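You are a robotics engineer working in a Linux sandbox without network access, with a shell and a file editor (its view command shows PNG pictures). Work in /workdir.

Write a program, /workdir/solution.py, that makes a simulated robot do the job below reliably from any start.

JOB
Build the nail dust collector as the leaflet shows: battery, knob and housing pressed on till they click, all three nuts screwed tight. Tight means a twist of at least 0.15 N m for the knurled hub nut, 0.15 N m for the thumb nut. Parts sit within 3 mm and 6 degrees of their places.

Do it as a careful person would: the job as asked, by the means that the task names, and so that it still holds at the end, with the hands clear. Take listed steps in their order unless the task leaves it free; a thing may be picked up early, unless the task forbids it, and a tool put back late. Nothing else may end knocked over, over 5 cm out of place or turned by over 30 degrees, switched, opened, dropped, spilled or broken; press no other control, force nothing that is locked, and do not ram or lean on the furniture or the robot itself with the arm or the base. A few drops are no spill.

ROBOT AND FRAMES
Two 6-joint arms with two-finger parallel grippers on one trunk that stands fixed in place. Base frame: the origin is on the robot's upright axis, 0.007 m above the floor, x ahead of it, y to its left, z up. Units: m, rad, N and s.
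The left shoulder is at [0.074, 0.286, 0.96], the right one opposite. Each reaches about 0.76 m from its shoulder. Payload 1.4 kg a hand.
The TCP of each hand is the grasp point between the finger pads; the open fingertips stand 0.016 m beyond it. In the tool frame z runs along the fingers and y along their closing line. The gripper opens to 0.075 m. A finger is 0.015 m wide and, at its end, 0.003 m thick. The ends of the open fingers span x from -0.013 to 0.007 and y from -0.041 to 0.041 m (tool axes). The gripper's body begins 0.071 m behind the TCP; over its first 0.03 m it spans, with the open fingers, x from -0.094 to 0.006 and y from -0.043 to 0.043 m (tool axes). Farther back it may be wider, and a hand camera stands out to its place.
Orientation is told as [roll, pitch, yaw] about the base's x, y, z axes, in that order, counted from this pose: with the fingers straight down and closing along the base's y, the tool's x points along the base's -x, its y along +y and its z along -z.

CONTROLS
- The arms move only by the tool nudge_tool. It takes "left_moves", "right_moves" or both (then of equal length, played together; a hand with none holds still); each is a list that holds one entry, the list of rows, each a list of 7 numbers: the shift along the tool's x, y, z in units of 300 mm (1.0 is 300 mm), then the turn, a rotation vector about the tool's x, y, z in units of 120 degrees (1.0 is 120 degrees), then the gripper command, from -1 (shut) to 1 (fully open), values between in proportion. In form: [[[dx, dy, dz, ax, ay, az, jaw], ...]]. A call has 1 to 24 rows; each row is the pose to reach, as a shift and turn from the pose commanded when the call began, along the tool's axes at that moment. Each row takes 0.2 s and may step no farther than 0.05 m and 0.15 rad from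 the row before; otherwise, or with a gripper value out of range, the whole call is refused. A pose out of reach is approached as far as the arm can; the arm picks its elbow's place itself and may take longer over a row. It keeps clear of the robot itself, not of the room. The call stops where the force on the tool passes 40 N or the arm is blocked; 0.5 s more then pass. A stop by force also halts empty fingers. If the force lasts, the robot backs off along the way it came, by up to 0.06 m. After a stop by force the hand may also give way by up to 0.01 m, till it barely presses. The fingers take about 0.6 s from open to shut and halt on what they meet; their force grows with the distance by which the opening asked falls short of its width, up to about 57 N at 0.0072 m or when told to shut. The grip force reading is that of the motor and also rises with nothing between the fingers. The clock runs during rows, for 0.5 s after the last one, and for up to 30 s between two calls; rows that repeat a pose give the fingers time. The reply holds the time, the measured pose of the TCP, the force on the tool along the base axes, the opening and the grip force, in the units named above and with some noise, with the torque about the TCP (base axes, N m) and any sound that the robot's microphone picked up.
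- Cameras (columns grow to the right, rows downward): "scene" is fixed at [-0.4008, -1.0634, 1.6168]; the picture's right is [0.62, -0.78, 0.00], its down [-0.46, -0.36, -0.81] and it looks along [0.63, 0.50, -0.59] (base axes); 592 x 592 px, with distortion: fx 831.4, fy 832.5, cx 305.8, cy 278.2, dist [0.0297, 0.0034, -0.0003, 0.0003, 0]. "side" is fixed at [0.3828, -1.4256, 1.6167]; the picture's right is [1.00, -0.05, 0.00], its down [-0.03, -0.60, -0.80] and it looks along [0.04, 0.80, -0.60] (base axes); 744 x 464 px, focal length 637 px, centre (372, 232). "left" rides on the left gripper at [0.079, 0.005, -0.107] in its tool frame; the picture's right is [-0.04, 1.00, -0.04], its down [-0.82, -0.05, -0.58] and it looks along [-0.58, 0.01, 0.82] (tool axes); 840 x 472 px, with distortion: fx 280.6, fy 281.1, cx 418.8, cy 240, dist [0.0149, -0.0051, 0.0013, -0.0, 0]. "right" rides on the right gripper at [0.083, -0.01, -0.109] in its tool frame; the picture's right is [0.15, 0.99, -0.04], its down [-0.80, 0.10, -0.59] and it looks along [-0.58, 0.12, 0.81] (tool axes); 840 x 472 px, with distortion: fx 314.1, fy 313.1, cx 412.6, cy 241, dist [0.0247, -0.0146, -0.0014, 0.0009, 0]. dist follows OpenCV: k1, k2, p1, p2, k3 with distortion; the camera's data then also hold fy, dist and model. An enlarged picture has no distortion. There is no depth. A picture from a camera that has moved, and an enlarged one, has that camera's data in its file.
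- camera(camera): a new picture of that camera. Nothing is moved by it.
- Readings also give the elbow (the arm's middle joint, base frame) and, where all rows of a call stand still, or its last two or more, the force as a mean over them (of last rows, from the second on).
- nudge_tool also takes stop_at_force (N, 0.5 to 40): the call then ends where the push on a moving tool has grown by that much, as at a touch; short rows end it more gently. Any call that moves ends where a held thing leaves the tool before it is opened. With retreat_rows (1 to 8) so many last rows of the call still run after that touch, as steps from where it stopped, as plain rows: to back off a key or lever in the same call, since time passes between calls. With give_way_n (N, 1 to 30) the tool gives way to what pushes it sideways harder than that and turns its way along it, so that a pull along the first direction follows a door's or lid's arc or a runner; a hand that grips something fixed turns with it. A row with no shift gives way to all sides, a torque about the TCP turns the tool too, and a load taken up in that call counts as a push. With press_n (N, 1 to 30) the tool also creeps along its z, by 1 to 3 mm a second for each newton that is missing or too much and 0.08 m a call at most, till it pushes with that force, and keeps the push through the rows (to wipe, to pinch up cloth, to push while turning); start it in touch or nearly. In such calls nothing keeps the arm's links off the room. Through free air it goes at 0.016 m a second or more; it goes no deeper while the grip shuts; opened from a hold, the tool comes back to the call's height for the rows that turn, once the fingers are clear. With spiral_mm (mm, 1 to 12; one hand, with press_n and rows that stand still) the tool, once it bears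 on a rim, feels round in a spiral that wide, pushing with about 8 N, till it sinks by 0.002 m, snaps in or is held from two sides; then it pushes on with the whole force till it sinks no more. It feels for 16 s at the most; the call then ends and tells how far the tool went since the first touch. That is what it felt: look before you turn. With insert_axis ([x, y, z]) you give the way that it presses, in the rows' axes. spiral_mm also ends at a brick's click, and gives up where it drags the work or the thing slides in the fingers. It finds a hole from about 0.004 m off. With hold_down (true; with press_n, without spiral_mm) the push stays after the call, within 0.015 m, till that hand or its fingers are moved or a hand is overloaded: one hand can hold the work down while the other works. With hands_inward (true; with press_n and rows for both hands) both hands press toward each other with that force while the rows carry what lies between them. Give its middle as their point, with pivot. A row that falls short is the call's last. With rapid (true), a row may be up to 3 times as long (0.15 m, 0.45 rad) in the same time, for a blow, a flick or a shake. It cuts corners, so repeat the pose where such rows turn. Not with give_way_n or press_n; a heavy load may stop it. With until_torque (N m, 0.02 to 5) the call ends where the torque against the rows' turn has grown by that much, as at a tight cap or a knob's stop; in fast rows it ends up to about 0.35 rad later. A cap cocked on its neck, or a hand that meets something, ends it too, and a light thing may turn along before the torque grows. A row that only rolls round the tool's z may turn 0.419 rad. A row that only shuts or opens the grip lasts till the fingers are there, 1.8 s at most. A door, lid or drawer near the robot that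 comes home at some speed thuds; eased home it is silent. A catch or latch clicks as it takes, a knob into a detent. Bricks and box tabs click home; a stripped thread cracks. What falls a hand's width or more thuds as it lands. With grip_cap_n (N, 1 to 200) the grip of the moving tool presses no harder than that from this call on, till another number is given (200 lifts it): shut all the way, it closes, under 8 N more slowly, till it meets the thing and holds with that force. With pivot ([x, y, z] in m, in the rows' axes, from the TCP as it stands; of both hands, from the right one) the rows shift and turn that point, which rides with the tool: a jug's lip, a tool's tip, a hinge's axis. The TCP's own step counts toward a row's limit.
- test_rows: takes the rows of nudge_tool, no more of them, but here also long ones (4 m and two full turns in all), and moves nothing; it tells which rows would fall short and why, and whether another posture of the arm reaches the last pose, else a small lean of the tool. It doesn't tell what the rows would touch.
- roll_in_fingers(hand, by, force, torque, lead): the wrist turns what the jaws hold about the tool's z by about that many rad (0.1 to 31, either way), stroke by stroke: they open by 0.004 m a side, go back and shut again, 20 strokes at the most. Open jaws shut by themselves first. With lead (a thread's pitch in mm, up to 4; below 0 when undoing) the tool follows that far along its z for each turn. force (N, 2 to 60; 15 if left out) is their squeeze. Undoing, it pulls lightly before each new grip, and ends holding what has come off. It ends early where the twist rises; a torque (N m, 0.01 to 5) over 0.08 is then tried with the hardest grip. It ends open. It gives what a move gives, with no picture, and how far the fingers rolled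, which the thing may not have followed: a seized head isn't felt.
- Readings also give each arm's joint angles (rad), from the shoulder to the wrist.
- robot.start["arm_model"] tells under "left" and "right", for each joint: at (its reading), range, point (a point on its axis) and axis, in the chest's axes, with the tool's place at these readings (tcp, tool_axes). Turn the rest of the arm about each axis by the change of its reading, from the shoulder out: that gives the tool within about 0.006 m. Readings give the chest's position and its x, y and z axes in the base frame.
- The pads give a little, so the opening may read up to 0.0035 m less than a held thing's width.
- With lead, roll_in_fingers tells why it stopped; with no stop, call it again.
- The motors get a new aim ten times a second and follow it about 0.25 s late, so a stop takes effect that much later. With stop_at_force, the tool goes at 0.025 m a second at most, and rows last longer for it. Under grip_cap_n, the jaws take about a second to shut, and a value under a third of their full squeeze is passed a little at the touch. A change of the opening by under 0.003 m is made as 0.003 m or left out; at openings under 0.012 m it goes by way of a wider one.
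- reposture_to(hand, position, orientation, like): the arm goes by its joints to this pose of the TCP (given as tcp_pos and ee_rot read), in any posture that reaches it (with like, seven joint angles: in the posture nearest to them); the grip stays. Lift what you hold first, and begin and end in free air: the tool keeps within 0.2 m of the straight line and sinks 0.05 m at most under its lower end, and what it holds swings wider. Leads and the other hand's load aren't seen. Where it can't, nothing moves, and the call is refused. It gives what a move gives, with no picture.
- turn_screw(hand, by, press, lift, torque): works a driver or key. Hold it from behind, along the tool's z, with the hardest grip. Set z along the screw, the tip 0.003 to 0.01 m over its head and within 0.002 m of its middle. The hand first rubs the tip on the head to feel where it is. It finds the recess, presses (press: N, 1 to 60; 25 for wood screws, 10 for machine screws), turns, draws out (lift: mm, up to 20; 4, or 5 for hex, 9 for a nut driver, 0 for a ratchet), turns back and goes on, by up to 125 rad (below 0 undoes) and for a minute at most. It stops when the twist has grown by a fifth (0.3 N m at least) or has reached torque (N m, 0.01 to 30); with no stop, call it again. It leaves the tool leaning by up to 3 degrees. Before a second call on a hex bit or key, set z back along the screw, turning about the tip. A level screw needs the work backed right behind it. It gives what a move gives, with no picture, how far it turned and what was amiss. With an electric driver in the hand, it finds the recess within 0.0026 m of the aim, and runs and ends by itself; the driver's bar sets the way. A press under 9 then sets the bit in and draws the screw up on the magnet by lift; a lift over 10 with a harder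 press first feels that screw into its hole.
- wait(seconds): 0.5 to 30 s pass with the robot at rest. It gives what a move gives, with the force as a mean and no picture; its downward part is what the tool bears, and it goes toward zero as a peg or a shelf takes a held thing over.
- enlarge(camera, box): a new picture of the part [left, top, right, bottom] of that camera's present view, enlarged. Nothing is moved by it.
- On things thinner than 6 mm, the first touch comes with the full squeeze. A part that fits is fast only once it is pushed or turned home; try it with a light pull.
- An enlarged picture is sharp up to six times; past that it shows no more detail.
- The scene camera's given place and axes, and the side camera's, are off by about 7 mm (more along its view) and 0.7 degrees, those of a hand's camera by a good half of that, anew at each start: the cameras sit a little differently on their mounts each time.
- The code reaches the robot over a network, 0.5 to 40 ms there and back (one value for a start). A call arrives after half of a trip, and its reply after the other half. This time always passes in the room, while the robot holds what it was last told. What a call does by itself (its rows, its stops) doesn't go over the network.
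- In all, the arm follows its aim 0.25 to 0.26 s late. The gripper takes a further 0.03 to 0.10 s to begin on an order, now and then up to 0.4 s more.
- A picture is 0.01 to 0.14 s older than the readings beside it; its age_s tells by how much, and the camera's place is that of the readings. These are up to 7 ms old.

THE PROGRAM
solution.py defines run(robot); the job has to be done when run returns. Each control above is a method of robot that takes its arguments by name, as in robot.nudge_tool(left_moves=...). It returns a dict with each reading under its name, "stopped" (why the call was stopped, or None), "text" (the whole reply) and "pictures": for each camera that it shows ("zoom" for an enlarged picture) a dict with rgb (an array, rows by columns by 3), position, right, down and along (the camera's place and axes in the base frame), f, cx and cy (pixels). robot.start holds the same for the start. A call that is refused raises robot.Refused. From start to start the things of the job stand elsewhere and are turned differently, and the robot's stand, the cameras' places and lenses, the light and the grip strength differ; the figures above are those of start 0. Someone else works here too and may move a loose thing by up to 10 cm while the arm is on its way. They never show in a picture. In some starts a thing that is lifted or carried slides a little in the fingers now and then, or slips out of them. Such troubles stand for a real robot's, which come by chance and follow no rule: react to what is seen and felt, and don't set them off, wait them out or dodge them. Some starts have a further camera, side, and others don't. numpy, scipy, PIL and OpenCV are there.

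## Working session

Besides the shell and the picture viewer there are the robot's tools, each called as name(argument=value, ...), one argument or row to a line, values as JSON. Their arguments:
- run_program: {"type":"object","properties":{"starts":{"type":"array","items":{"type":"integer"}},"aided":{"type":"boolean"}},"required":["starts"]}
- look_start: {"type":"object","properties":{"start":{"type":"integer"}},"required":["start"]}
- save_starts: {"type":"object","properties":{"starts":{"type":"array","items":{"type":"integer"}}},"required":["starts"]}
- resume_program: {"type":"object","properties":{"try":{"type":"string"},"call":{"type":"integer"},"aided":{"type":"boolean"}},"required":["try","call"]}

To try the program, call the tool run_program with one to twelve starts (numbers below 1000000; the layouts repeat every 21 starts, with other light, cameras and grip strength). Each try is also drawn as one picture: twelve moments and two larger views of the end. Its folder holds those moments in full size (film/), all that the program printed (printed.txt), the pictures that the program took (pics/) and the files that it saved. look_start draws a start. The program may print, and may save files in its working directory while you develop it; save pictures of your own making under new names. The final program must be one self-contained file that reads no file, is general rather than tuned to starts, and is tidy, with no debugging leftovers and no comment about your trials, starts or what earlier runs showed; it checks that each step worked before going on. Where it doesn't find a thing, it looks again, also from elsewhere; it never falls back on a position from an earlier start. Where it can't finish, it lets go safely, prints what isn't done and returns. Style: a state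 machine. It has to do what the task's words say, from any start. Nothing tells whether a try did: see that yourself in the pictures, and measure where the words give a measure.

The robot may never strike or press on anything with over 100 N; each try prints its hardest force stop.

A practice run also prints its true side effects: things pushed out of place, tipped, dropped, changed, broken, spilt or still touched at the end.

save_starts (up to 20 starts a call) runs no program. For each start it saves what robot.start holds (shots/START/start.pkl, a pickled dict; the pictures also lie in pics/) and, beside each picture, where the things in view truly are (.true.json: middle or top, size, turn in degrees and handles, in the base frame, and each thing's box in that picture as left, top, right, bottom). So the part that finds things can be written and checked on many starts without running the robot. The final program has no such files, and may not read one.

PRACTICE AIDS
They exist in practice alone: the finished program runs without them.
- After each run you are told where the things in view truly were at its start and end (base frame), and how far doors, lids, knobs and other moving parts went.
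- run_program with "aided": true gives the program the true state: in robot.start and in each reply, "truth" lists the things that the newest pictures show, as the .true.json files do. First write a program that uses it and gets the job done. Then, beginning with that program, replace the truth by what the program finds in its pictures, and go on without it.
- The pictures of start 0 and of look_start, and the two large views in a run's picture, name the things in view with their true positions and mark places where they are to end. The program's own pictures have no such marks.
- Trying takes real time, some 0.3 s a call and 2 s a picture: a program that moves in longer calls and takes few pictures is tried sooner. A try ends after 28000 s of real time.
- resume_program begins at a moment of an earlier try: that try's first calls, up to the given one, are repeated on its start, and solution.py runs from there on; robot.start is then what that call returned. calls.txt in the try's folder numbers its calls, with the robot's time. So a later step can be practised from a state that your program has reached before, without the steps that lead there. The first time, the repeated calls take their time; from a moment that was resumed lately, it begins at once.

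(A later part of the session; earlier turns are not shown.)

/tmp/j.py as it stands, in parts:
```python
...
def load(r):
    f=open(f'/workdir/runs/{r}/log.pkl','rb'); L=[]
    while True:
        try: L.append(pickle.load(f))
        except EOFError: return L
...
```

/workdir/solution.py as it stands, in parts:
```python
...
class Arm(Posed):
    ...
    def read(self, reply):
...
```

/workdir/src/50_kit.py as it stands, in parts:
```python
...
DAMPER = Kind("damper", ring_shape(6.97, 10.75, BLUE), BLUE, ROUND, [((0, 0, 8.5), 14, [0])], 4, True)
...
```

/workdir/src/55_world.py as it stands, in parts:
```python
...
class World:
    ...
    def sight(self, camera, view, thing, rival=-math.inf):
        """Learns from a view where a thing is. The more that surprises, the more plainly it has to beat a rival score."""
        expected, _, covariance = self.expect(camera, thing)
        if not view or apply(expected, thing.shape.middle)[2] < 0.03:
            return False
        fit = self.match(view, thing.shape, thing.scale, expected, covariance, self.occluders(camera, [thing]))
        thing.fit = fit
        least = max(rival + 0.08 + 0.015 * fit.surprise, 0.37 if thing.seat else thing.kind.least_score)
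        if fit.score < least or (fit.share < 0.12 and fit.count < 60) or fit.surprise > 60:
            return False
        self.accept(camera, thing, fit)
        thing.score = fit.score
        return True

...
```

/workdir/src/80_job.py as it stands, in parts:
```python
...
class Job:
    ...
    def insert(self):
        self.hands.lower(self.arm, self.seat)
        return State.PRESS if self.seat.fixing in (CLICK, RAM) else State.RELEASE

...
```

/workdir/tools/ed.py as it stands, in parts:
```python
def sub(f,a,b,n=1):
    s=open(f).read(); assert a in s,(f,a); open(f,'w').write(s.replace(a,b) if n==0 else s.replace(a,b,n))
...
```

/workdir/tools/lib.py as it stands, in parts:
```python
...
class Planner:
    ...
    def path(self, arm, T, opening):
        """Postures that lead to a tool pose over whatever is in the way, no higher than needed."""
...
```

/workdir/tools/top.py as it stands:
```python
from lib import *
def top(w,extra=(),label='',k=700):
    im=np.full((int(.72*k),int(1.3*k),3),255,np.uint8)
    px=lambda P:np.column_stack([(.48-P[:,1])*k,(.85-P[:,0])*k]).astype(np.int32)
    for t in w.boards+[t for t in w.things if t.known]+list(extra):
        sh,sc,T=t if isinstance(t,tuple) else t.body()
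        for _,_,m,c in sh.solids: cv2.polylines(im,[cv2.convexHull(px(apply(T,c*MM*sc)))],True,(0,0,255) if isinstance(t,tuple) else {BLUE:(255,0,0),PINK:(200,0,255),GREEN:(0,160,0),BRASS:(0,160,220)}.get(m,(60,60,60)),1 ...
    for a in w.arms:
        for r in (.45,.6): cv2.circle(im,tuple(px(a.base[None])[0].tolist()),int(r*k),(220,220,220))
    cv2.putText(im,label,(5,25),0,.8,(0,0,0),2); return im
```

```bash
cd /workdir && cat tools/rp.py && ./sm 024 | cut -c1-260 && grep -n "SETBACK" runs/024_start216/my.txt runs/024_start226/my.txt | cut -c1-160
```

```text
"""rp.py RUN_START last_call [solution]: replays and draws the believed world to /tmp/m.png; importable"""
import sys,os; sys.path.insert(0,'/workdir/tools')
import replay,cv2,top,numpy as np
def go(name,last,sol=None):
    r,s=name.split('_'); d=f'{r}_start{s}'
    return replay.run(os.path.abspath(sol or f'/workdir/runs/{d}/solution.py'),d,last)
if __name__=='__main__':
    S=go(sys.argv[1],int(sys.argv[2]),*sys.argv[3:]); J=S.JOB; w=J.world
    cv2.imwrite('/tmp/m.png',top.top(w,[J.move.thing.body(J.move.goal)] if J.move.arm else []))
    for b in w.boards: print(b.T[:3,3]*1e3,b.half*2,S.heading(b.T[:3,0])/S.DEG)
    print([(t['centre'],t['size'],t['yaw']) for t in S.REC.start.get('truth') or [] if 'board' in t['name']])
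def upgrade(m):
    """puts the present src's functions and methods into a replayed module"""
    import ast,glob
    src=''.join(open(f).read() for f in sorted(glob.glob('/workdir/src/*.py')))
    for n in ast.parse(src).body:
        if isinstance(n,ast.FunctionDef) and n.name not in('run','hand_shape'): exec(compile(ast.Module([n],[]),'new','exec'),m.__dict__)
        if isinstance(n,ast.ClassDef) and hasattr(m,n.name):
            for f in n.body:
                if isinstance(f,ast.FunctionDef) and 'super()' not in ast.unparse(f):
                    d={}; exec(compile(ast.Module([f],[]),'new','exec'),m.__dict__,d); setattr(getattr(m,n.name),f.name,d[f.name])
def view(m,name,call):
    import rlog
    r,s=name.split('_'); p=rlog.load(f'{r}_start{s}')[call][2]['pictures']['zoom']; return m.View(dict(p,rgb=cv2.imread(p['file'])[...,::-1]))
024_start192 L3 [1128 p384 1480s] END 15 15  0.948 cpu 153 real 2814 knoR batR~ batR~ batR ! batR~ batR~ batR damL damL damL houL~ damL~ damL~ damR motR impL nutR~ nutR houR griR griR~ filR griR nutR nutR !
   [130 p65 145s] carry the right arm was stopped: stopped in row 5 (right hand): the held thing left the tool; the commanded pose is now the mea
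   [998 p363 1244s] check the thumb nut does not sit in its place
024_start196 L7 [1115 p350 1516s] END 15 15  0.930 cpu 124 real 3087 batR~ nutR~ chaR~ knoR batR damR damR damL~ damR ! damR damL~ damR motR impL~ impR nutR houL~ houR griR griR~ filR griR nutR nutR
   [305 p127 316s] insert the right arm was stopped: stopped in row 4 (right hand): the held thing left the tool; the commanded pose is now the m
024_start197 L8 [237 p118 242s] END 1 15  1.014 cpu 70 real 487 knoR batR~ batR ! batR ! batR ! batR~ batR ! batR ! batR~
   [154 p81 147s] check the battery does not sit in its place
   [171 p87 163s] insert the chassis is not where it was expected
   [182 p94 174s] insert the chassis is not where it was expected
   [217 p111 212s] insert the chassis is not where it was expected
   [228 p118 228s] insert the chassis is not where it was expected
024_start203 L14 [128 p66 130s] END 1 15  0.994 cpu 32 real 224 knoR ! batR~ ! batR~ ! batR~ ! batR~ ! batR~
   [93 p58 85s] grasp the battery is not where it was expected
   [100 p60 95s] set_down the battery is not where it was expected
   [106 p62 101s] set_down the battery is not where it was expected
   [112 p64 106s] set_down the battery is not where it was expected
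   [118 p66 111s] set_down the battery is not where it was expected
024_start214 L4 [377 p172 353s] END 6 15  0.929 cpu 57 real 632 knoR batR~ batR damR damR damR damL~ damR ! motR~ ! motR~ ! motR~ ! motR~ ! motR~ !
   [350 p164 324s] grasp the motor has slipped out of the fingers
   [356 p166 330s] set_down the motor is not where it was expected
   [362 p168 336s] set_down the motor is not where it was expected
   [368 p170 342s] set_down the motor is not where it was expected
   [374 p172 349s] set_down the motor is not where it was expected
024_start215 L5 [1037 p358 1322s] END 15 15  0.963 cpu 129 real 2760 knoR batR~ batR damR damR damL~ damR ! damL~ damR motR impL nutR~ nutR houL griR griR~ filR griR nutR nutR
   [263 p124 266s] grasp the damper is not where it was expected
024_start216 L6 [1140 p417 1363s] END 15 15  0.932 cpu 149 real 2734 knoR batR~ batR damR ! damR damR damL~ damR motR impL~ impR nutR houL~ houR griR griR~ filR griR ! nutR nutR
   [228 p121 198s] approach the damper is not where it was expected
   [815 p330 872s] release the chassis is not where it was expected
024_start220 L10 [1225 p402 1632s] END 15 15  0.947 cpu 138 real 3158 motR~ chaR~ filR~ knoR~ knoR batR~ batR damL damR damL~ damR damL~ damR motR impL nutR filR~ houL griR~ griR griR~ filR griR nutR nutR~ nutR
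024_start222 L12 [1035 p353 1343s] END 15 15  0.988 cpu 120 real 2626 knoR ! knoR ! knoR~ knoR batR~ batR damR damR ! damL~ damR damL~ damR motR impR nutR houR griR griR~ filR griR nutR nutR
   [103 p65 90s] press no click was heard under the knob
   [139 p81 117s] press no click was heard under the knob
   [353 p160 345s] grasp the left arm was stopped: stopped in row 3 (left hand): the held thing left the tool; the commanded pose is now the meas
024_start223 L13 [720 p336 834s] END 9 15  1.034 cpu 174 real 1634 knoR batR~ batR damR damR damR damR motR impR nutR houL~ ! houR ! houR~ ! ! !
   [570 p223 674s] grasp the housing is not where it was expected
   [576 p225 681s] insert the housing is not where it was expected
   [580 p225 688s] carry the right arm was stopped: stopped in row 8 (right hand): the held thing left the tool; the commanded pose is now the me
   [656 p287 758s] choose no housing is in sight and in reach
   [719 p336 827s] choose no housing is in sight and in reach
024_start225 L15 [1049 p375 1263s] END 15 15  0.969 cpu 129 real 2555 knoR batL~ batR damL damL damL damL motL impL nutR houL griR griR~ filR griL nutL nutR
024_start226 L16 [1060 p340 1425s] END 15 15  0.988 cpu 118 real 2812 knoR batR~ batR ! ! damR~ damR damR damL~ damR damL~ damR motR impR nutR houL~ houR griR griR~ filR griR nutR nutR
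   [144 p77 138s] approach the damper is not where it was expected
   [166 p88 157s] grasp the damper is not where it was expected
runs/024_start216/my.txt:423:[228 p121 198s] SETBACK approach the damper is not where it was expected
runs/024_start216/my.txt:1495:[815 p330 872s] SETBACK release the chassis is not where it was expected
runs/024_start226/my.txt:258:[144 p77 138s] SETBACK approach the damper is not where it was expected
runs/024_start226/my.txt:285:[166 p88 157s] SETBACK grasp the damper is not where it was expected
```

```bash
cd /workdir && cat tools/dry.py && sed -n 70,170p src/30_vision.py
```

```text
"""dry run of the state machine with a perfect kinematic robot and no vision"""
import sys,os,time; sys.path.insert(0,'/workdir/tools')
os.makedirs('/tmp/dry',exist_ok=True); os.chdir('/tmp/dry')
import emu,lib; from emu import *
exec(open('/workdir/exp/dev.py').read(),lib.__dict__)
class Fake:
    class Refused(Exception): pass
    def __init__(s,e): s.start=e.start; s.t=0; s.width={'left':.075,'right':.075}; s.hits=[]; s.turn=0
    def reply(s,**k):
        r=dict(s.start); r.update(pictures={},time=s.t,stopped=None,truth=None)
        for h,T in s.T.items():
            R=T[:3,:3]@rot_y(-math.pi); r[h+'_tcp_pos']=T[:3,3].round(5).tolist(); r[h+'_ee_rot']=[math.atan2(R[2,1],R[2,2]),-math.asin(R[2,0]),math.atan2(R[1,0],R[0,0])]
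            r[h+'_gripper_width']=s.width[h]; r[h+'_contact_force']=[0,0,0]; r[h+'_grip_force']=5
        r.update(k); return r
    def wait(s,seconds): return s.reply()
    def nudge_tool(s,**kw):
        h='left' if 'left_moves' in kw else 'right'; rows=kw[h+'_moves'][0]; J=lib.JOB; w=J.world; arm=getattr(w,h); assert len(rows)<=24; prev=np.eye(4); k={}; lim=3 if kw.get('rapid') else 1
        for r in rows:
            S=pose(np.array(r[:3])*.3,rot_exp(np.array(r[3:6])*120*DEG)); d=gap(S,prev); prev=S; assert norm(d[:3])<.05*lim and norm(d[3:])<.15*lim
            c=J.planner.clearance((hand_shape(round(max(s.width[h],(r[6]+1)/2*.075)/MM)),1.,s.cmd[h]@S),w.bodies([arm.load,J.move.thing]),.01)
            if c<0 and not (arm.load and arm.force[2]>1): s.hits.append((lib.REC.n,round(float(c)*1e3,1)))
        s.t+=.2*len(rows)+.5; s.T[h]=s.cmd[h]=s.cmd[h]@S; o=(r[6]+1)/2*.075
        if not arm.load or o>s.width[h]: s.width[h]=o or (.022 if J.seat.thing else J.move.width)
        if arm.load:
            X=s.T[h]@arm.load.local; seat=J.move.seat
            if seat: pen=seat.pose(.006*(seat.fixing==THREAD))[2,3]-X[2,3] if norm((seat.pose()-X)[:2,3])<.01 else 0
            else: pen=w.ground(X[None,:3,3],w.things)[0]-arm.load.corners(X)[:,2].min()
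            if pen>0: s.T[h]=raised(s.T[h],pen); k[h+'_contact_force']=[0,0,round(pen*1700,1)]
            if pen>.008: k['heard']='snap'
        if 'until_torque' in kw:
            n=J.seat.thing; n.local[2,3]-=min(.004,J.seat.misfit(n)[1])
            if J.seat.misfit(n)[1]<.001: s.T[h]=s.cmd[h]=s.cmd[h]@inv(S); k['stopped']='torque'
        return s.reply(**k)
World.look=lambda s,c,thing:True
Hands.watch=lambda s,a,t,l=():None
World.find_fingers=lambda s,a:True
World.rest=lambda s,t:None
Frame.pin=lambda s,l,sg:None
def inspect(s,arm,t,afresh):
    w=s.world
    if lean(t.T)<30*DEG and t.parent is w.table and getattr(t,'moved',0):
        T=t.T; t.local=inv(w.table.T)@pose([*T[:2,3],w.ground(T[None,:3,3],w.things)[0]],rot_exp(unit(np.cross(T[:3,2],UP))*lean(T))@T[:3,:3])
Hands.inspect=inspect
_lg=Hands.let_go
def lg(s,arm,b): arm.load.moved=1; _lg(s,arm,b)
Hands.let_go=lg
def scan(s,cams):
    w=s.world
    if w.chassis.known: return
    ch=[t for t in e.truth if 'chassis' in t['name']][0]; w.table.local[2,3]=ch['foot_top_z'][0]; w.belief.scale=ch['size'][0]/.2
    if st>20:
        w.belief.scale=rng.uniform(.92,1.03); off=rng.normal(0,.005,3); w.table.local[2,3]+=off[2]
        for t in e.truth: t['centre']=t['centre']+off
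    for t in e.truth:
        k=TRUE.get(t['name'])
        if 'board' in t['name']:
            B=Board(w.belief,t['size'][0]); B.put(w.table,pose([*t['centre'][:2],w.table.T[2,3]],rot_z(t['yaw']*DEG)),spread(1,1)); w.boards.append(B)
        free=[x for x in w.all(k) if not x.known]
        if not free: continue
        R=rot_z(t['yaw']*DEG)
        if t['tilt']>20: R=rot_z(rng.uniform(0,7))@rot_y(t['tilt']*DEG)@rot_z(rng.integers(4)*math.pi/2)
        free[0].put(w.table,pose(np.array(t['centre'])-R@k.shape.middle*w.belief.scale,R),spread(1,1)); free[0].known=True
    if len(w.boards)<2:
        import pickle; W=pickle.load(open(f'/tmp/world{105+st%21}.pkl','rb'))[0]; d=w.chassis.middle-W.all(W.things[4].kind)[0].middle
        for b in W.boards:
            if all(norm((b.T-x.T)[:2,3])>.1 for x in w.boards):
                B=Board(w.belief,2*b.half); B.put(w.table,pose([*(b.T[:3,3]+d)[:2],w.table.T[2,3]],rot_z(heading(b.T[:3,0]))),spread(1,1)); w.boards.append(B)
def scan2(s,cams):
    w=s.world; new=not w.chassis.known; scan(s,cams)
    if new and st>20:
        t=[w.chassis,*w.loose()][rng.integers(15)]; H=cv2.convexHull(np.vstack([apply(b.T,b.shape.corners) for b in w.boards])[:,:2].astype(np.float32))
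        for _ in range(50):
            T=shifted(t.T,rot_z(rng.uniform(0,7))[:,0]*rng.uniform(.03,.1)); m=apply(T,t.shape.middle); g=w.ground(t.corners(T),w.things); T=raised(T,g.max()-t.corners(T)[:,2].min())
            if np.ptp(g)<.002 and cv2.pointPolygonTest(H,m[:2].tolist(),True)>0 and min(distance_from(a,m) for a in w.arms)<.62 and all(separation(t.body(T),b,.02)>.015 for b in w.bodies([t,*w.boards])): t.local=inv(w.table.T)@T; break
Scout.scan=scan2; Scout.map_table=lambda s,v:None
from top import top
_rec=Job.recover
def rec(s):
    if sum(s.setbacks.values())==1: cv2.imwrite(f'/tmp/dry/fail{st}.png',top(s.world,[(hand_shape(30),1,s.move.hand)] if s.move.arm else [],str(st)))
    return _rec(s)
Job.recover=rec
_sv=Job.survey
def sv(s):
    r=_sv(s); b=s.planner.berth(); cv2.imwrite(f'/tmp/dry/start{st}.png',top(s.world,[] if b is None else [s.world.chassis.body(b)],str(st))); return r
Job.survey=sv
for st in map(int,sys.argv[1:]):
    os.makedirs(f'/tmp/dry/{st}',exist_ok=True); os.chdir(f'/tmp/dry/{st}'); rng=np.random.default_rng(st); t0=time.time()
    e=Emu(105+st%21); F=Fake(e); lib.JOB=J=Job(lib.Recorder(F)); F.T={a.side:a.reading for a in J.world.arms}; F.cmd=dict(F.T); J.run()
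    L=[l.split('carry')[1].strip() for l in open('my.txt') if 'STATE carry' in l]; ch=[t for t in e.truth if 'chassis' in t['name']][0]
    print(st,'moves',len(L),'sim %.0f cpu %.0f'%(F.t,time.time()-t0),'r %.3f->%.3f'%(distance_from(J.world.right,np.array(ch['centre'])),distance_from(J.world.right,J.world.chassis.middle)),'hits',len(F.hits),min(F.hits,key=lambda h:h[1],default=''),
          ' '.join(l.split(' cost')[0].split()[-2][:4]+l.split(' cost')[0].split()[-1][0].upper() for l in L if 'seat' not in l),flush=True)

    def colours(self, uv, blur):
        blur = round(blur, 1)
        if blur not in self.blurred:
            self.blurred[blur] = cv2.GaussianBlur(self.rgb, (0, 0), blur)
        return cv2.remap(self.blurred[blur], uv.astype(np.float32), None, cv2.INTER_LINEAR,
                         borderMode=cv2.BORDER_REPLICATE)


class Outline:
    """The edge points of a shape that a view shows. T and the others' poses are in the camera's frame."""

    def __init__(self, view, shape, scale, T, others=(), most=400, clip=True):
        eye = inv(T)[:3, 3] / scale
        points, across, material, shown = shape.outline(eye)
        self.share = 1 / max(shown.sum(), 1)
        seen = apply(T, points * scale)
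        shown &= seen[:, 2] > 0.03
        if clip:
            shown &= view.contains(view.project(seen))
        index = np.flatnonzero(shown)[:3 * most]
        self.share *= shown.sum() / max(len(index), 1)
        points, across, material = points[index], across[index], material[index]
        reach = np.linalg.norm(points - eye, axis=1)
        hidden, behind = np.zeros(len(index), bool), None
        for side in (-0.3 * MM, 0.5 * MM):
            probe = points + across * side
            hits, materials = [shape.hits(eye, probe)], [shape.materials]
            solid = np.flatnonzero(shape.owner[index] >= 0)
            hits[0][shape.owner[index][solid], solid] = np.inf
            probe = apply(T, probe * scale)
            for other, other_scale, other_T in others:
                middle = apply(other_T, other.middle * other_scale)
                if len(index) and np.linalg.norm(np.cross(unit(probe), middle), axis=1).min() < other.extent * other_scale:
                    back = inv(other_T)
                    hits.append(other.hits(back[:3, 3] / other_scale, apply(back, probe) / other_scale))
                    materials.append(other.materials)
            hits = np.vstack(hits)
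            nearest = (hits.min(0) - 1) * reach
            hidden |= nearest < np.where(shape.owner[index] < 0, -3 * MM, -1.2 * MM)
            behind = np.where(np.isfinite(nearest), np.concatenate(materials)[hits.argmin(0)], -1)
        material = np.where(behind == material, CREASE, material)
        self.share *= np.sum(~hidden)
        keep = np.flatnonzero(~hidden & (shape.creases | (material != CREASE)))[:most]
        self.index, self.points, self.material = index[keep], points[keep] * scale, material[keep]
        self.weight = np.where(self.material == CREASE, 0.4, np.where(self.material == STEEL, 0.6, 1.0))
        self.uv = view.project(apply(T, self.points))
        along = view.project(apply(T, self.points + shape.tangent[self.index] * 1e-4)) - self.uv
        out = view.project(apply(T, self.points + across[keep] * 1e-4)) - self.uv
        normal = unit(along[:, ::-1] * (1, -1))
        self.normal = normal * np.sign(np.sum(normal * out, 1) + 1e-12)[:, None]


def edge_candidates(view, outline, step, count, depth):
    """Along each point's normal, the four best edges: their distances in pixels and their responses."""
    n = outline.normal
    uv = outline.uv[:, None] + n[:, None] * (np.arange(-count - depth, count + depth + 1) * step)[None, :, None]
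    sideways = (n[:, ::-1] * (1, -1))[:, None] * step * 1.7
    colours = sum(view.colours(uv + sideways * k, 0.8 * step) for k in (-1, 0, 1)) / 3
    slope = contrast(colours[:, :-2], colours[:, 2:])[:, depth - 2:depth + 2 * count + 1]
    before, here, after = slope[:, :-2], slope[:, 1:-1], slope[:, 2:]
    response = np.zeros_like(here)
    for material in np.unique(outline.material):
        rows = outline.material == material
        response[rows] = edge_response(colours[rows, :-2 * depth], colours[rows, 2 * depth:], material, 1.5 * here[rows])
    response *= (here >= before) & (here > after)
    place = np.arange(-count, count + 1) + np.clip((after - before) / (4 * here - 2 * (before + after) + 1e-6), -1, 1)
    best = np.argsort(-response, 1)[:, :4]
    return np.take_along_axis(place, best, 1) * step, np.take_along_axis(response, best, 1)


def edge_jacobian(view, outline, T):
    """How the points move along their normals as T is nudged."""
    arm = outline.points @ T[:3, :3].T
    p = arm + T[:3, 3]
    n = outline.normal
    g = np.column_stack([n, -np.sum(n * p[:, :2], 1) / p[:, 2]]) * (view.f / p[:, 2:])
    return np.hstack([g, np.cross(arm, g)]), np.sum((view.project(p) - outline.uv) * n, 1)


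class Fit:
    """A shape's pose in the camera's frame, drawn to the picture's edges from a start within reach pixels."""

    def __init__(self, view, shape, scale, start, expected, covariance, others=(), reach=12.0):
        self.T, self.score, self.share, self.count = start, 0.0, 0.0, 0
        firmness = np.linalg.inv(covariance)
        reaches = [reach / 2.5 ** k for k in range(4) if reach / 2.5 ** k > 5.5] + [5.0, 4.0]
        for reach in reaches:
            outline = Outline(view, shape, scale, self.T, others, 500 if reach < 4.5 else 250)
            if len(outline.uv) < 20:
                return
            step = max(1.0, round(reach / 10))
            depth = min(4, max(2, round(1.2 * MM * view.f / norm(self.T[:3, 3]) / step)))
            places, responses = edge_candidates(view, outline, step, int(reach / step) + 1, depth)
            for sigma in np.geomspace(reach / 2.5, reach / 5, 5):
                J, moved = edge_jacobian(view, outline, self.T)
                misses = places - moved[:, None]
                odds = responses ** 2 * np.exp(-0.5 * (misses / sigma) ** 2)
                total = odds.sum(1)
                miss = np.sum(odds * misses, 1) / (total + 1e-9)
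                weight = outline.weight * total / (total + 0.1) / sigma ** 2 * min(1.0, 80 / len(miss))
```

```bash
cd /workdir && export OMP_NUM_THREADS=1 && ./lg 024_216 800 817 && ./lg 024_226 150 168 && sed -n 170,224p src/30_vision.py
```

```text
800 p323  sight r housing ok 0.77 sh 0.17 su 1 [0.4 1. -0. -1.8 -0.2 -1.] err [-4.2 2.3 3.5] tilt 0/0 
800 p323  sight r chassis NO 0.75 sh 0.03 su 0 [0. 0. 0. 0. 0. 0.] err [-4.5 2.5 2.4] tilt 0/0 
800 p323  held grille ok 0.76/0.85 err [-4.8 2.6 2.6] tilt 0/0 
800 p323  fit [0.6 -0.6 13.9 -2.9 0.6 -7.1] lag [1.1 -1. 0.8] F [-2.6 -1.4 -0.5] 
801 p323  mv r 5 F [1.5 0.1 1.3] w 10.2 52.2 z 0.8602 
802 p324  sight r housing ok 0.70 sh 0.19 su 1 [-0.8 0.4 0. -0.2 -3.2 0.4] err [-4.3 2.4 3.5] tilt 0/0 
802 p324  sight r chassis NO 0.77 sh 0.03 su 0 [0. 0. 0. 0. 0. 0.] err [-4.5 2.6 2.5] tilt 0/0 
802 p324  sight r grille NO 0.75 sh 0.76 su 0 [0. 0. 0. 0. 0. 0.] err [-5.2 2.6 2.5] tilt 0/0 
802 p324  held grille ok 0.74/0.85 err [-5.2 2.6 2.5] tilt 0/0 
802 p324  fit [0.3 -0.6 7.8 -2.6 1.4 -1.3] lag [0.7 -0.4 0.7] F [1.5 0.1 1.3] 
803 p324  mv r 5 F [0.6 -0.3 -0.9] w 10.2 51.9 z 0.854 
804 p325  sight r housing ok 0.83 sh 0.15 su 2 [0.1 0.8 0.2 -1.3 -0.1 0.9] err [-4.2 2.5 3.5] tilt 0/0 
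804 p325  sight r chassis NO 0.79 sh 0.04 su 1 [0. 0. 0. 0. 0. 0.] err [-4.5 2.7 2.4] tilt 0/0 
804 p325  sight r grille NO 0.75 sh 0.73 su 0 [0. 0. 0. 0. 0. 0.] err [-4.1 2.7 3.1] tilt 1/0 
804 p325  held grille ok 0.75/0.85 err [-4.1 2.7 3.1] tilt 1/0 
804 p325  fit [0.3 -0.6 1.5 -0.2 -2.6 -0.4] lag [1. -0.2 1.3] F [0.6 -0.3 -0.9] 
805 p325  mv r 3 F [1.6 -0.1 -0.7] w 10.2 50.9 z 0.8536 
806 p326  sight r housing ok 0.83 sh 0.15 su 1 [-0.1 0.1 0.2 -0.2 -0.2 0.7] err [-4.1 2.5 3.5] tilt 0/0 
806 p326  sight r chassis NO 0.80 sh 0.04 su 1 [0. 0. 0. 0. 0. 0.] err [-4.4 2.7 2.4] tilt 0/0 
806 p326  sight r grille NO 0.74 sh 0.73 su 0 [0. 0. 0. 0. 0. 0.] err [-4.1 2.7 2.8] tilt 1/0 
806 p326  held grille ok 0.74/0.85 err [-4.1 2.7 2.8] tilt 1/0 
806 p326  fit [0.3 -0.6 1.2 -0.4 -2.6 -0.1] lag [0.7 0.3 0.1] F [1.6 -0.1 -0.7] 
807 p326  mv r 3 F [3.4 1.8 2.5] w 10.2 52.1 z 0.8533 
808 p327  sight r housing ok 0.85 sh 0.12 su 1 [0.4 0.5 0. -1. 0.9 -0.] err [-4.1 2.6 3.5] tilt 0/0 
808 p327  sight r chassis NO 0.80 sh 0.04 su 1 [0. 0. 0. 0. 0. 0.] err [-4.4 2.8 2.4] tilt 0/0 
808 p327  sight r grille NO 0.74 sh 0.73 su 0 [0. 0. 0. 0. 0. 0.] err [-4.2 2.9 2.8] tilt 1/0 
808 p327  held grille ok 0.73/0.85 err [-4.2 2.9 2.8] tilt 1/0 
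808 p327  fit [0.1 -0.5 1.1 0. -5.4 0.3] lag [1.1 0.2 -1.1] F [3.4 1.8 2.5] 
809 p327  mv r 3 F [-2.5 -0.9 1.7] w 10.2 52.0 z 0.8523 
810 p328  sight r housing ok 0.85 sh 0.16 su 2 [0.1 0.1 0.4 -0.4 0.2 0.8] err [-4.1 2.6 3.5] tilt 0/0 
810 p328  sight r chassis NO 0.79 sh 0.04 su 1 [0. 0. 0. 0. 0. 0.] err [-4.3 2.8 2.4] tilt 0/0 
810 p328  sight r grille NO 0.73 sh 0.72 su 0 [0. 0. 0. 0. 0. 0.] err [-3.8 2.2 3.1] tilt 0/0 
810 p328  held grille ok 0.73/0.85 err [-3.8 2.2 3.1] tilt 0/0 
810 p328  fit [0.4 -0.2 0.5 -0.6 0.3 2.2] lag [0.5 0.6 -1.4] F [-2.5 -0.9 1.7] 
810 p328  STATE release grille 
811 p328  mv r 3 F [-2.3 -1.5 1.1] w 20.2 0.1 z 0.8524 
812 p328  mv r 4 F [-3.1 -1.0 -0.3] w 20.2 0.1 z 0.8745 
813 p328  mv r 1 F [-1.3 -0.7 -0.9] w 20.2 0.0 z 0.8747 
814 p329  sight r housing NO 0.79 sh 0.06 su 0 [0. 0. 0. 0. 0. 0.] err [-4.1 2.6 3.5] tilt 0/0 
814 p329  sight r chassis NO 0.86 sh 0.03 su 0 [0. 0. 0. 0. 0. 0.] err [-4.3 2.8 2.4] tilt 0/0 
814 p329  sight r grille ok 0.74 sh 0.80 su 0 [-0.6 0.1 0.3 0.4 0.3 0.8] err [-3.3 2.5 3.2] tilt 0/0 
815 p330  sight r housing NO 0.81 sh 0.06 su 0 [0. 0. 0. 0. 0. 0.] err [-4. 2.6 3.5] tilt 0/0 
815 p330  sight r chassis NO 0.85 sh 0.03 su 0 [0. 0. 0. 0. 0. 0.] err [-4.3 2.8 2.4] tilt 0/0 
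815 p330  sight r grille ok 0.73 sh 0.80 su 0 [0. 0. -0.1 0.1 0.5 -0.7] err [-3.2 2.5 3.2] tilt 0/0 
815 p330  SETBACK release the chassis is not where it was expected 
815 p330  STATE recover grille 
816 p330  mv r 0 F [-2.0 -1.5 -0.2] w 20.2 0.1 z 0.8747 
817 p330  mv r 2 F [1.4 0.7 0.6] w 20.2 0.1 z 0.8736 
153 p82  exam right damper ok 0.93 sh 0.71 [615.5 -326.3 731.7] err [3.7 -2.5 0.3] tilt 0/0 
153 p82  STATE choose damper scale 0.990 cpu 36 real 272 
153 p82  STATE approach damper damper right cost 4.5 seat r 0.58 tilt 28 w 14 
154 p82  mv r 8 F [-2.7 0.0 -0.1] w 30.2 0.0 z 0.8339 
155 p83  exam right damper ok 0.88 sh 1.00 [585.7 -61.4 750.5] err [3.1 2.7 0.6] tilt 0/0 
156 p83  mv r 4 F [5.7 2.1 -1.0] w 30.2 0.1 z 0.7924 
157 p84  sight r damper ok 0.87 sh 1.00 su 1 [0.1 1.8 -1.2 0.5 5. 8.6] err [1.9 3.1 1.2] tilt 0/0 
157 p84  STATE grasp damper 
158 p84  mv r 5 F [1.5 0.4 -0.1] w 30.2 0.0 z 0.7723 
159 p85  sight r damper ok 0.80 sh 1.00 su 1 [1. -0.5 -0.3 -6.4 6. -11.3] err [1.9 2.4 1.3] tilt 1/0 
160 p85  mv r 3 F [0.6 -0.4 0.3] w 30.2 0.0 z 0.766 
161 p85  mv r 10 F [0.4 0.7 0.2] w 11.6 7.4 z 0.766 
161 p85  CALL nudge_tool | stopped in row 2 (right hand): the held thing left the tool; the commanded pose is now the measured one {} 
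162 p85  mv r 10 F [-0.4 -0.1 -1.2] w 11.6 7.1 z 0.7662 
163 p85  mv r 3 F [-0.7 -0.7 -0.9] w 11.6 7.5 z 0.7938 
164 p86  sight r damper NO 0.40 sh 0.66 su 9 [0. 0. 0. 0. 0. 0.] err [3.1 1.6 1.2] tilt 1/0 
165 p87  sight r damper NO 0.40 sh 0.66 su 4 [0. 0. 0. 0. 0. 0.] err [2.6 0.7 2.3] tilt 1/0 
165 p87  held damper NO 0.28/0.80 err [2.6 0.7 2.3] tilt 1/0 
166 p88  sight r damper NO 0.48 sh 0.75 su 8 [0. 0. 0. 0. 0. 0.] err [2.3 0.9 1.3] tilt 1/0 
166 p88  held damper NO 0.33/0.80 err [2.3 0.9 1.3] tilt 1/0 
166 p88  SETBACK grasp the damper is not where it was expected 
166 p88  STATE recover damper 
167 p88  mv r 0 F [3.8 1.3 -0.8] w 11.6 7.3 z 0.7945 
168 p88  mv r 2 F [0.3 0.1 0.7] w 11.6 6.8 z 0.7942 
                weight = outline.weight * total / (total + 0.1) / sigma ** 2 * min(1.0, 80 / len(miss))
                self.information, pull = J.T @ (J * weight[:, None]), J.T @ (weight * miss)
                change = np.linalg.solve(self.information + firmness, pull + firmness @ gap(expected, self.T))
                self.T, self.pull = nudged(self.T, change), pull - self.information @ change
        slack = max(1.2, 0.25 * MM * view.f / norm(self.T[:3, 3]))
        self.matched = np.max(responses * np.exp(-0.5 * (misses / slack) ** 2), 1)
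        self.score = float(np.average(self.matched, weights=outline.weight))
        self.outline, self.share, self.count = outline, outline.share, len(miss)


def search(view, shape, scale, poses, radius, others=(), best=3, cells=70):
    """Slides the outline of each pose over the picture by up to radius (m). Gives the best (score, pose, reach)."""
    outlines = [(T, Outline(view, shape, scale, T, others, 110, clip=False)) for T in poses]
    outlines = [(T, o) for T, o in outlines if len(o.uv) > 15]
    if not outlines:
        return []
    middle = apply(poses[0], shape.middle * scale)
    per_metre = view.f / max(middle[2], 0.05)
    step = max(1.0, min(2 * shape.extent / 24, max(2 * shape.extent / cells, 0.8 * MM)) * per_metre)
    span = int(radius * per_metre / step) + 1
    every = np.vstack([o.uv for _, o in outlines]).clip(-0.5 * view.size, 1.5 * view.size)
    origin = every.min(0) - (span + 1) * step
    width, height = ((every.max(0) - origin) / step).astype(int) + span + 3
    grid = origin + np.stack(np.meshgrid(np.arange(width), np.arange(height)), -1) * step
    inside = view.contains(grid, 0)
    maps = {}

    def response_map(material, direction):
        if (material, direction) not in maps:
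            n = rot_z(direction * math.pi / 8)[:2, 0] * step
            a, b, c, d = (view.colours(grid + k, 0.6 * step) for k in (-1.2 * n, 1.2 * n, n[::-1] * (1, -1), n[::-1] * (-1, 1)))
            across, along = contrast(a, b), contrast(c, d)
            response = edge_response(a, b, material, across) * across ** 2 / (across ** 2 + 5 * along ** 2 + 20)
            maps[material, direction] = np.where(inside, response, np.float32(0.2))
        return maps[material, direction]

    found = []
    for T, outline in outlines:
        cell = np.rint((outline.uv.clip(-0.5 * view.size, 1.5 * view.size) - origin) / step).astype(int) - span
        directions = np.rint(np.arctan2(outline.normal[:, 1], outline.normal[:, 0]) * 8 / math.pi).astype(int) % 16
        total = np.zeros((2 * span + 1, 2 * span + 1), np.float32)
        for (u, v), direction, material, weight in zip(cell.tolist(), directions.tolist(), outline.material.tolist(),
                                                       (outline.weight / outline.weight.sum()).tolist()):
            total += weight * response_map(material, direction)[v:v + 2 * span + 1, u:u + 2 * span + 1]
        peaks = np.argwhere(total == cv2.dilate(total, np.ones((5, 5), np.uint8)))
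        centre = apply(T, shape.middle * scale)
        for v, u in peaks[np.argsort(-total[peaks[:, 0], peaks[:, 1]])[:best]]:
            to = view.ray(view.project(centre) + (np.array([u, v]) - span) * step) * centre[2]
            found.append((float(total[v, u]), shifted(T, to - centre), 3.0 * step + 3))
    distinct = []
    for item in sorted(found, key=lambda item: -item[0]):
        gaps = (gap(item[1], other[1]) for other in distinct)
        if len(distinct) < best and all(norm(d[:3]) * per_metre > 3 * step or norm(d[3:]) > 15 * DEG for d in gaps):
            distinct.append(item)
    return distinct
```

```bash
cd /workdir && export OMP_NUM_THREADS=1 && python - <<'E'
import sys; sys.path.insert(0,'tools'); from ed import *
sub('src/55_world.py','''        least = max(rival + 0.08 + 0.015 * fit.surprise, 0.37 if thing.seat else thing.kind.least_score)
        if fit.score < least or (fit.share < 0.12 and fit.count < 60) or fit.surprise > 60:
''','''        shaded = thing.seat or thing.kind is DAMPER and thing.parent in self.arms
        least = max(rival + 0.08 + 0.015 * fit.surprise, 0.37 if shaded else thing.kind.least_score)
        if fit.score < least or fit.surprise > 60 or fit.count < 60 and fit.share < (0.05 if fit.score > 0.75 else 0.12):
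''')
E
cat tools/ed.py; time ./dr
```

```text
def sub(f,a,b,n=1):
    s=open(f).read(); assert a in s,(f,a); open(f,'w').write(s.replace(a,b) if n==0 else s.replace(a,b,n))
def between(f,a,b,new):
    s=open(f).read(); i=s.index(a); j=s.index(b,i) if b else len(s); open(f,'w').write(s[:i]+new+s[j:])
 9 CHOOSE: no damper is in sight and in reach
 1 Not done: damper put in place; motor put in place; impeller put in place; hub nut screwed tight; housing put in place; grille used crosswise to press the housing 
 1 0 moves 7 sim 225 cpu 58 r 0.505->0.505 hits 0  battR dampL
 1 2 moves 18 sim 526 cpu 14 r 0.447->0.447 hits 0  battR housL grilR
 1 4 moves 19 sim 555 cpu 14 r 0.426->0.426 hits 0  battR dampL housL grilR
 1 6 moves 21 sim 612 cpu 16 r 0.503->0.503 hits 0  battR dampL dampL impeL housL grilR
 1 8 moves 21 sim 611 cpu 19 r 0.398->0.398 hits 0  battR dampR motoL housL grilR nutR
 1 10 moves 25 sim 689 cpu 22 r 0.540->0.439 hits 6 (63, -0.2) motoR chasR filtR knobR battR dampL filtR grilR grilR nutR
 1 12 moves 19 sim 573 cpu 14 r 0.448->0.448 hits 0  battR dampL dampL grilR
 1 14 moves 23 sim 652 cpu 20 r 0.528->0.528 hits 26 (103, -3.3) battR dampL dampL impeR housL grilR grilR filtR
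 1 16 moves 19 sim 566 cpu 14 r 0.436->0.436 hits 0  battR dampL housL grilR
 1 18 moves 19 sim 552 cpu 17 r 0.589->0.479 hits 1 (17, -0.1) knobR chasR battR grilR
 1 20 moves 22 sim 643 cpu 15 r 0.484->0.484 hits 0  battR dampL dampL dampL impeR housL grilR
 1 1 moves 25 sim 686 cpu 22 r 0.552->0.461 hits 1 (32, -0.1) motoR knobR chasR battR dampL dampL housL grilR grilR filtR
 1 3 moves 21 sim 618 cpu 25 r 0.471->0.471 hits 13 (151, -0.7) battR dampL housL dampL dampL grilR
 1 5 moves 19 sim 579 cpu 14 r 0.497->0.497 hits 1 (193, -0.1) battR dampL nutR grilR
 1 7 moves 23 sim 641 cpu 17 r 0.518->0.446 hits 1 (17, -0.4) nutR chasR battR dampL dampL impeL housL grilR
 1 9 moves 19 sim 582 cpu 15 r 0.526->0.526 hits 0  battR dampR dampL grilR
 1 11 moves 21 sim 608 cpu 20 r 0.556->0.459 hits 0  chasR battR dampL grilR grilR nutR
 1 13 moves 18 sim 533 cpu 14 r 0.450->0.450 hits 0  battR housL grilR
 1 15 moves 17 sim 523 cpu 11 r 0.539->0.539 hits 16 (102, -1.8) battR grilR
 1 17 moves 23 sim 665 cpu 21 r 0.488->0.488 hits 0  battR dampL dampL dampL motoL impeR housL grilR
 1 19 moves 22 sim 619 cpu 18 r 0.457->0.457 hits 1 (339, -0.3) battR dampR dampL housL grilR grilR nutR
real	3m43.914s
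user	6m25.912s
sys	0m9.149s
```

View /tmp/dry/start0.png

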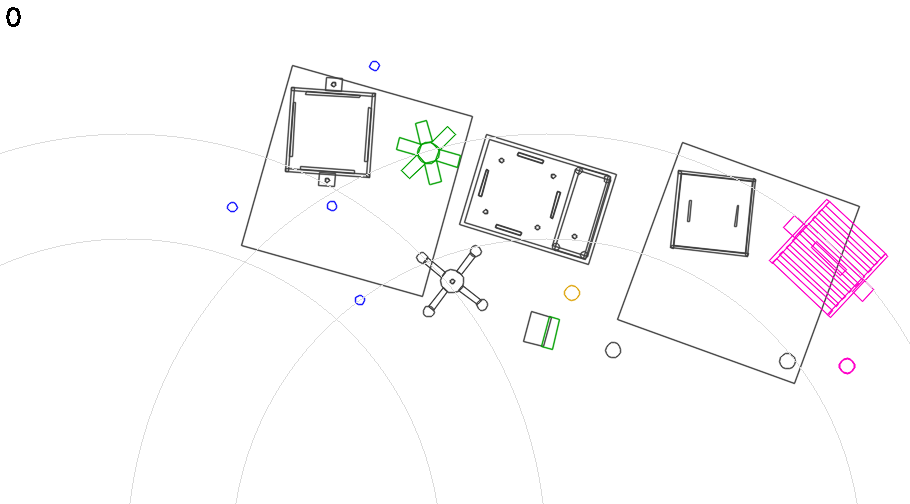

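View /workdir/start0/pics/000_side.png

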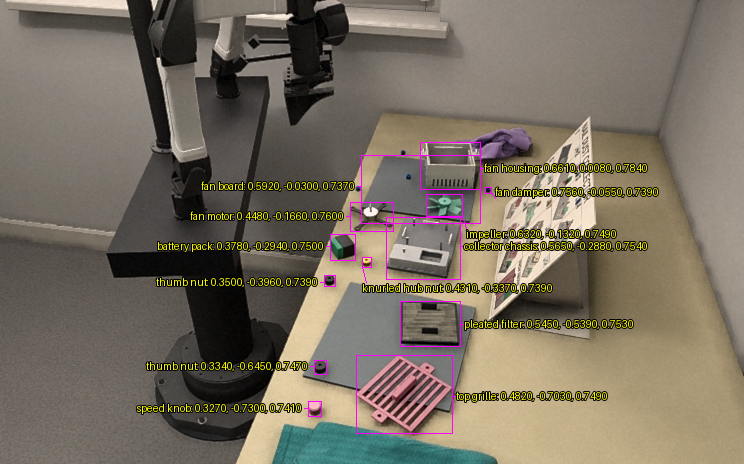

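```bash
cd /workdir && cat src/10_arm.py src/22_hand.py && cat tools/top.py && python - <<'E'
import pickle,glob,json
for st in (0,21,42,105):
    f=glob.glob(f'/workdir/shots/{st}/pics/*scene.true.json')
    if f:
        T=json.load(open(f[0])); T=T if isinstance(T,list) else T.get('things',T)
        if st==0:
            for t in T: print(t['name'],t.get('centre'),t.get('size'),t.get('yaw'),t.get('tilt'))
        else: print(st,[t['centre'] for t in T if 'damper' in t['name']])
E
```

```text
# ---------------------------------------------------------------- arm kinematics

SHOULDER_OUT, UPPER_ARM, FOREARM, ELBOW_CRANK, WRIST_LINK = 0.02, 0.264, 0.25224, 0.24017, 0.074
WRIST_TO_TCP = np.array([0.044, 0.0, 0.1663])
JOINT_LOW = np.array([-2.58, -1.53, 0.40, -1.53, -1.53, -2.05])
JOINT_HIGH = np.array([2.58, 2.05, 3.05, 1.53, 1.53, 2.05])


def forward(base, q):
    """Tool pose, and a point and the axis of every joint."""
    R1 = rot_z(q[0])
    R2 = R1 @ rot_y(q[1])
    R3 = R1 @ rot_y(q[1] + q[2] - ELBOW_CRANK)
    R4 = R1 @ rot_y(q[1] + q[2] + q[3])
    R6 = R4 @ rot_x(q[4]) @ rot_z(q[5])
    p2 = base + R1[:, 0] * SHOULDER_OUT
    p3 = p2 + R2[:, 2] * UPPER_ARM
    p4 = p3 + R3[:, 2] * FOREARM
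    p5 = p4 + R4[:, 2] * WRIST_LINK
    axes = np.array([UP, R1[:, 1], R1[:, 1], R1[:, 1], R4[:, 0], R6[:, 2]])
    return pose(p5 + R6 @ WRIST_TO_TCP, R6), np.array([base, p2, p3, p4, p5, p5]), axes


def inverse(base, T):
    """Joint angles for one tool pose or many. Out of reach the elbow comes out straight, which is past its limit."""
    R = T[..., :3, :3]
    x, y, height = np.moveaxis(T[..., :3, 3] - R @ WRIST_TO_TCP - base, -1, 0)
    swing = np.arctan2(y, x)
    c, s = np.cos(swing)[..., None], np.sin(swing)[..., None]
    ahead, aside = c * R[..., 0, :] + s * R[..., 1, :], c * R[..., 1, :] - s * R[..., 0, :]
    pitch = np.arctan2(ahead[..., 2], R[..., 2, 2]) % (2 * math.pi)
    r, z = np.hypot(x, y) - SHOULDER_OUT - WRIST_LINK * np.sin(pitch), height - WRIST_LINK * np.cos(pitch)
    bend = np.arccos(np.clip((r * r + z * z - UPPER_ARM ** 2 - FOREARM ** 2) / (2 * UPPER_ARM * FOREARM), -1, 1))
    shoulder = np.arctan2(r, z) - np.arctan2(FOREARM * np.sin(bend), UPPER_ARM + FOREARM * np.cos(bend))
    elbow = bend + ELBOW_CRANK
    return np.stack([swing, shoulder, elbow, pitch - shoulder - elbow,
                     -np.arcsin(np.clip(aside[..., 2], -1, 1)), np.arctan2(aside[..., 0], aside[..., 1])], -1)


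def leeway(q):
    return np.minimum(q - JOINT_LOW, JOINT_HIGH - q).min(-1)


# ---------------------------------------------------------------- the hand, in mm in the tool frame

# Sections of a finger: z, front x, back x, and its inner and outer face counted from the opening.
FINGER = [(16.2, 6.3, -2.6, 0.6, 1.9), (14.7, 7.0, -5.5, 0.0, 2.8), (-10.5, 6.5, -27.7, 0.6, 7.6),
          (-16.5, 6.9, -33.0, 1.1, 9.5), (-47.2, 6.9, -66.0, 3.5, 22.4), (-53.6, 8.3, -87.7, 2.7, 23.7)]
PINCH = np.array([0.0, 0.0, 10 * MM])
FULL_OPENING = 0.075


@functools.lru_cache(maxsize=None)
def hand_shape(opening, body=True, tips=True, fine=False):
    s = Shape(1.0, creases=False)
    for k in (-1, 1):
        rings = [[(x, k * (opening / 2 + y), z) for x, y in ((f, i), (f, o), (b, i + 0.6 * (o - i)), (b, i))]
                 for z, f, b, i, o in FINGER[0 if tips else 3:]]
        for j, (low, high) in enumerate(zip(rings[1:], rings)):
            s.spacing = (1.2 if j else 0.25) if fine else 12
            s.prism(low, high, BLACK, edges="z" if j else "zt")
    if body:
        s.spacing = 30
        s.box((-94, 8), (-62, 62), (-101, -60), BLACK)
        s.box((-78, -10), (-34, 34), (-200, -101), BLACK)
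        s.box((-10, 80), (-8, 8), (-125, -100), BLACK, edges="x")
        s.box((-16, 16), (-20, 20), (-16, 16), BLACK, place=pose((81, 0, -108), rot_y(-35 * DEG)))
    return s.done()
from lib import *
def top(w,extra=(),label='',k=700):
    im=np.full((int(.72*k),int(1.3*k),3),255,np.uint8)
    px=lambda P:np.column_stack([(.48-P[:,1])*k,(.85-P[:,0])*k]).astype(np.int32)
    for t in w.boards+[t for t in w.things if t.known]+list(extra):
        sh,sc,T=t if isinstance(t,tuple) else t.body()
        for _,_,m,c in sh.solids: cv2.polylines(im,[cv2.convexHull(px(apply(T,c*MM*sc)))],True,(0,0,255) if isinstance(t,tuple) else {BLUE:(255,0,0),PINK:(200,0,255),GREEN:(0,160,0),BRASS:(0,160,220)}.get(m,(60,60,60)),1,cv2.LINE_AA)
    for a in w.arms:
        for r in (.45,.6): cv2.circle(im,tuple(px(a.base[None])[0].tolist()),int(r*k),(220,220,220))
    cv2.putText(im,label,(5,25),0,.8,(0,0,0),2); return im
collector chassis [0.565, -0.288, 0.754] [0.193, 0.135, 0.042] -107.0 0
fan damper [0.756, -0.055, 0.739] [0.014, 0.014, 0.011] -82.0 0
fan damper [0.556, 0.006, 0.746] [0.014, 0.014, 0.011] -6.0 0
fan damper [0.554, 0.149, 0.739] [0.014, 0.014, 0.011] -147.0 0
fan damper [0.421, -0.034, 0.739] [0.014, 0.014, 0.011] -46.0 0
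fan motor [0.448, -0.166, 0.76] [0.093, 0.093, 0.045] 7.0 5
impeller [0.632, -0.132, 0.749] [0.091, 0.087, 0.017] 14.0 0
pleated filter [0.545, -0.539, 0.753] [0.111, 0.111, 0.025] 84.0 0
top grille [0.482, -0.703, 0.749] [0.12, 0.154, 0.017] 137.0 0
battery pack [0.378, -0.294, 0.75] [0.033, 0.044, 0.042] 25.0 90
speed knob [0.327, -0.73, 0.741] [0.021, 0.021, 0.015] 180.0 0
knurled hub nut [0.431, -0.337, 0.739] [0.021, 0.021, 0.012] -26.0 0
fan housing [0.661, 0.008, 0.784] [0.12, 0.154, 0.087] 86.0 0
thumb nut [0.334, -0.645, 0.747] [0.022, 0.022, 0.013] -168.0 0
thumb nut [0.35, -0.396, 0.739] [0.022, 0.022, 0.013] 42.0 0
fan board [0.592, -0.03, 0.737] [0.269, 0.269, 0.007] -106.0 0
21 [[0.756, -0.055, 0.739], [0.556, 0.006, 0.746], [0.554, 0.148, 0.739], [0.421, -0.034, 0.739]]
42 [[0.756, -0.055, 0.739], [0.556, 0.006, 0.746], [0.554, 0.148, 0.739], [0.421, -0.034, 0.739]]
```

```bash
cd /workdir && ./b exp/dev.py && python -c "import ast;ast.parse(open('solution.py').read())" && rm -f STOP && df -h . | tail -1
```

```text
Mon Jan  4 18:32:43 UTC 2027
/dev/vda        252G   13G   69G  16% /
```

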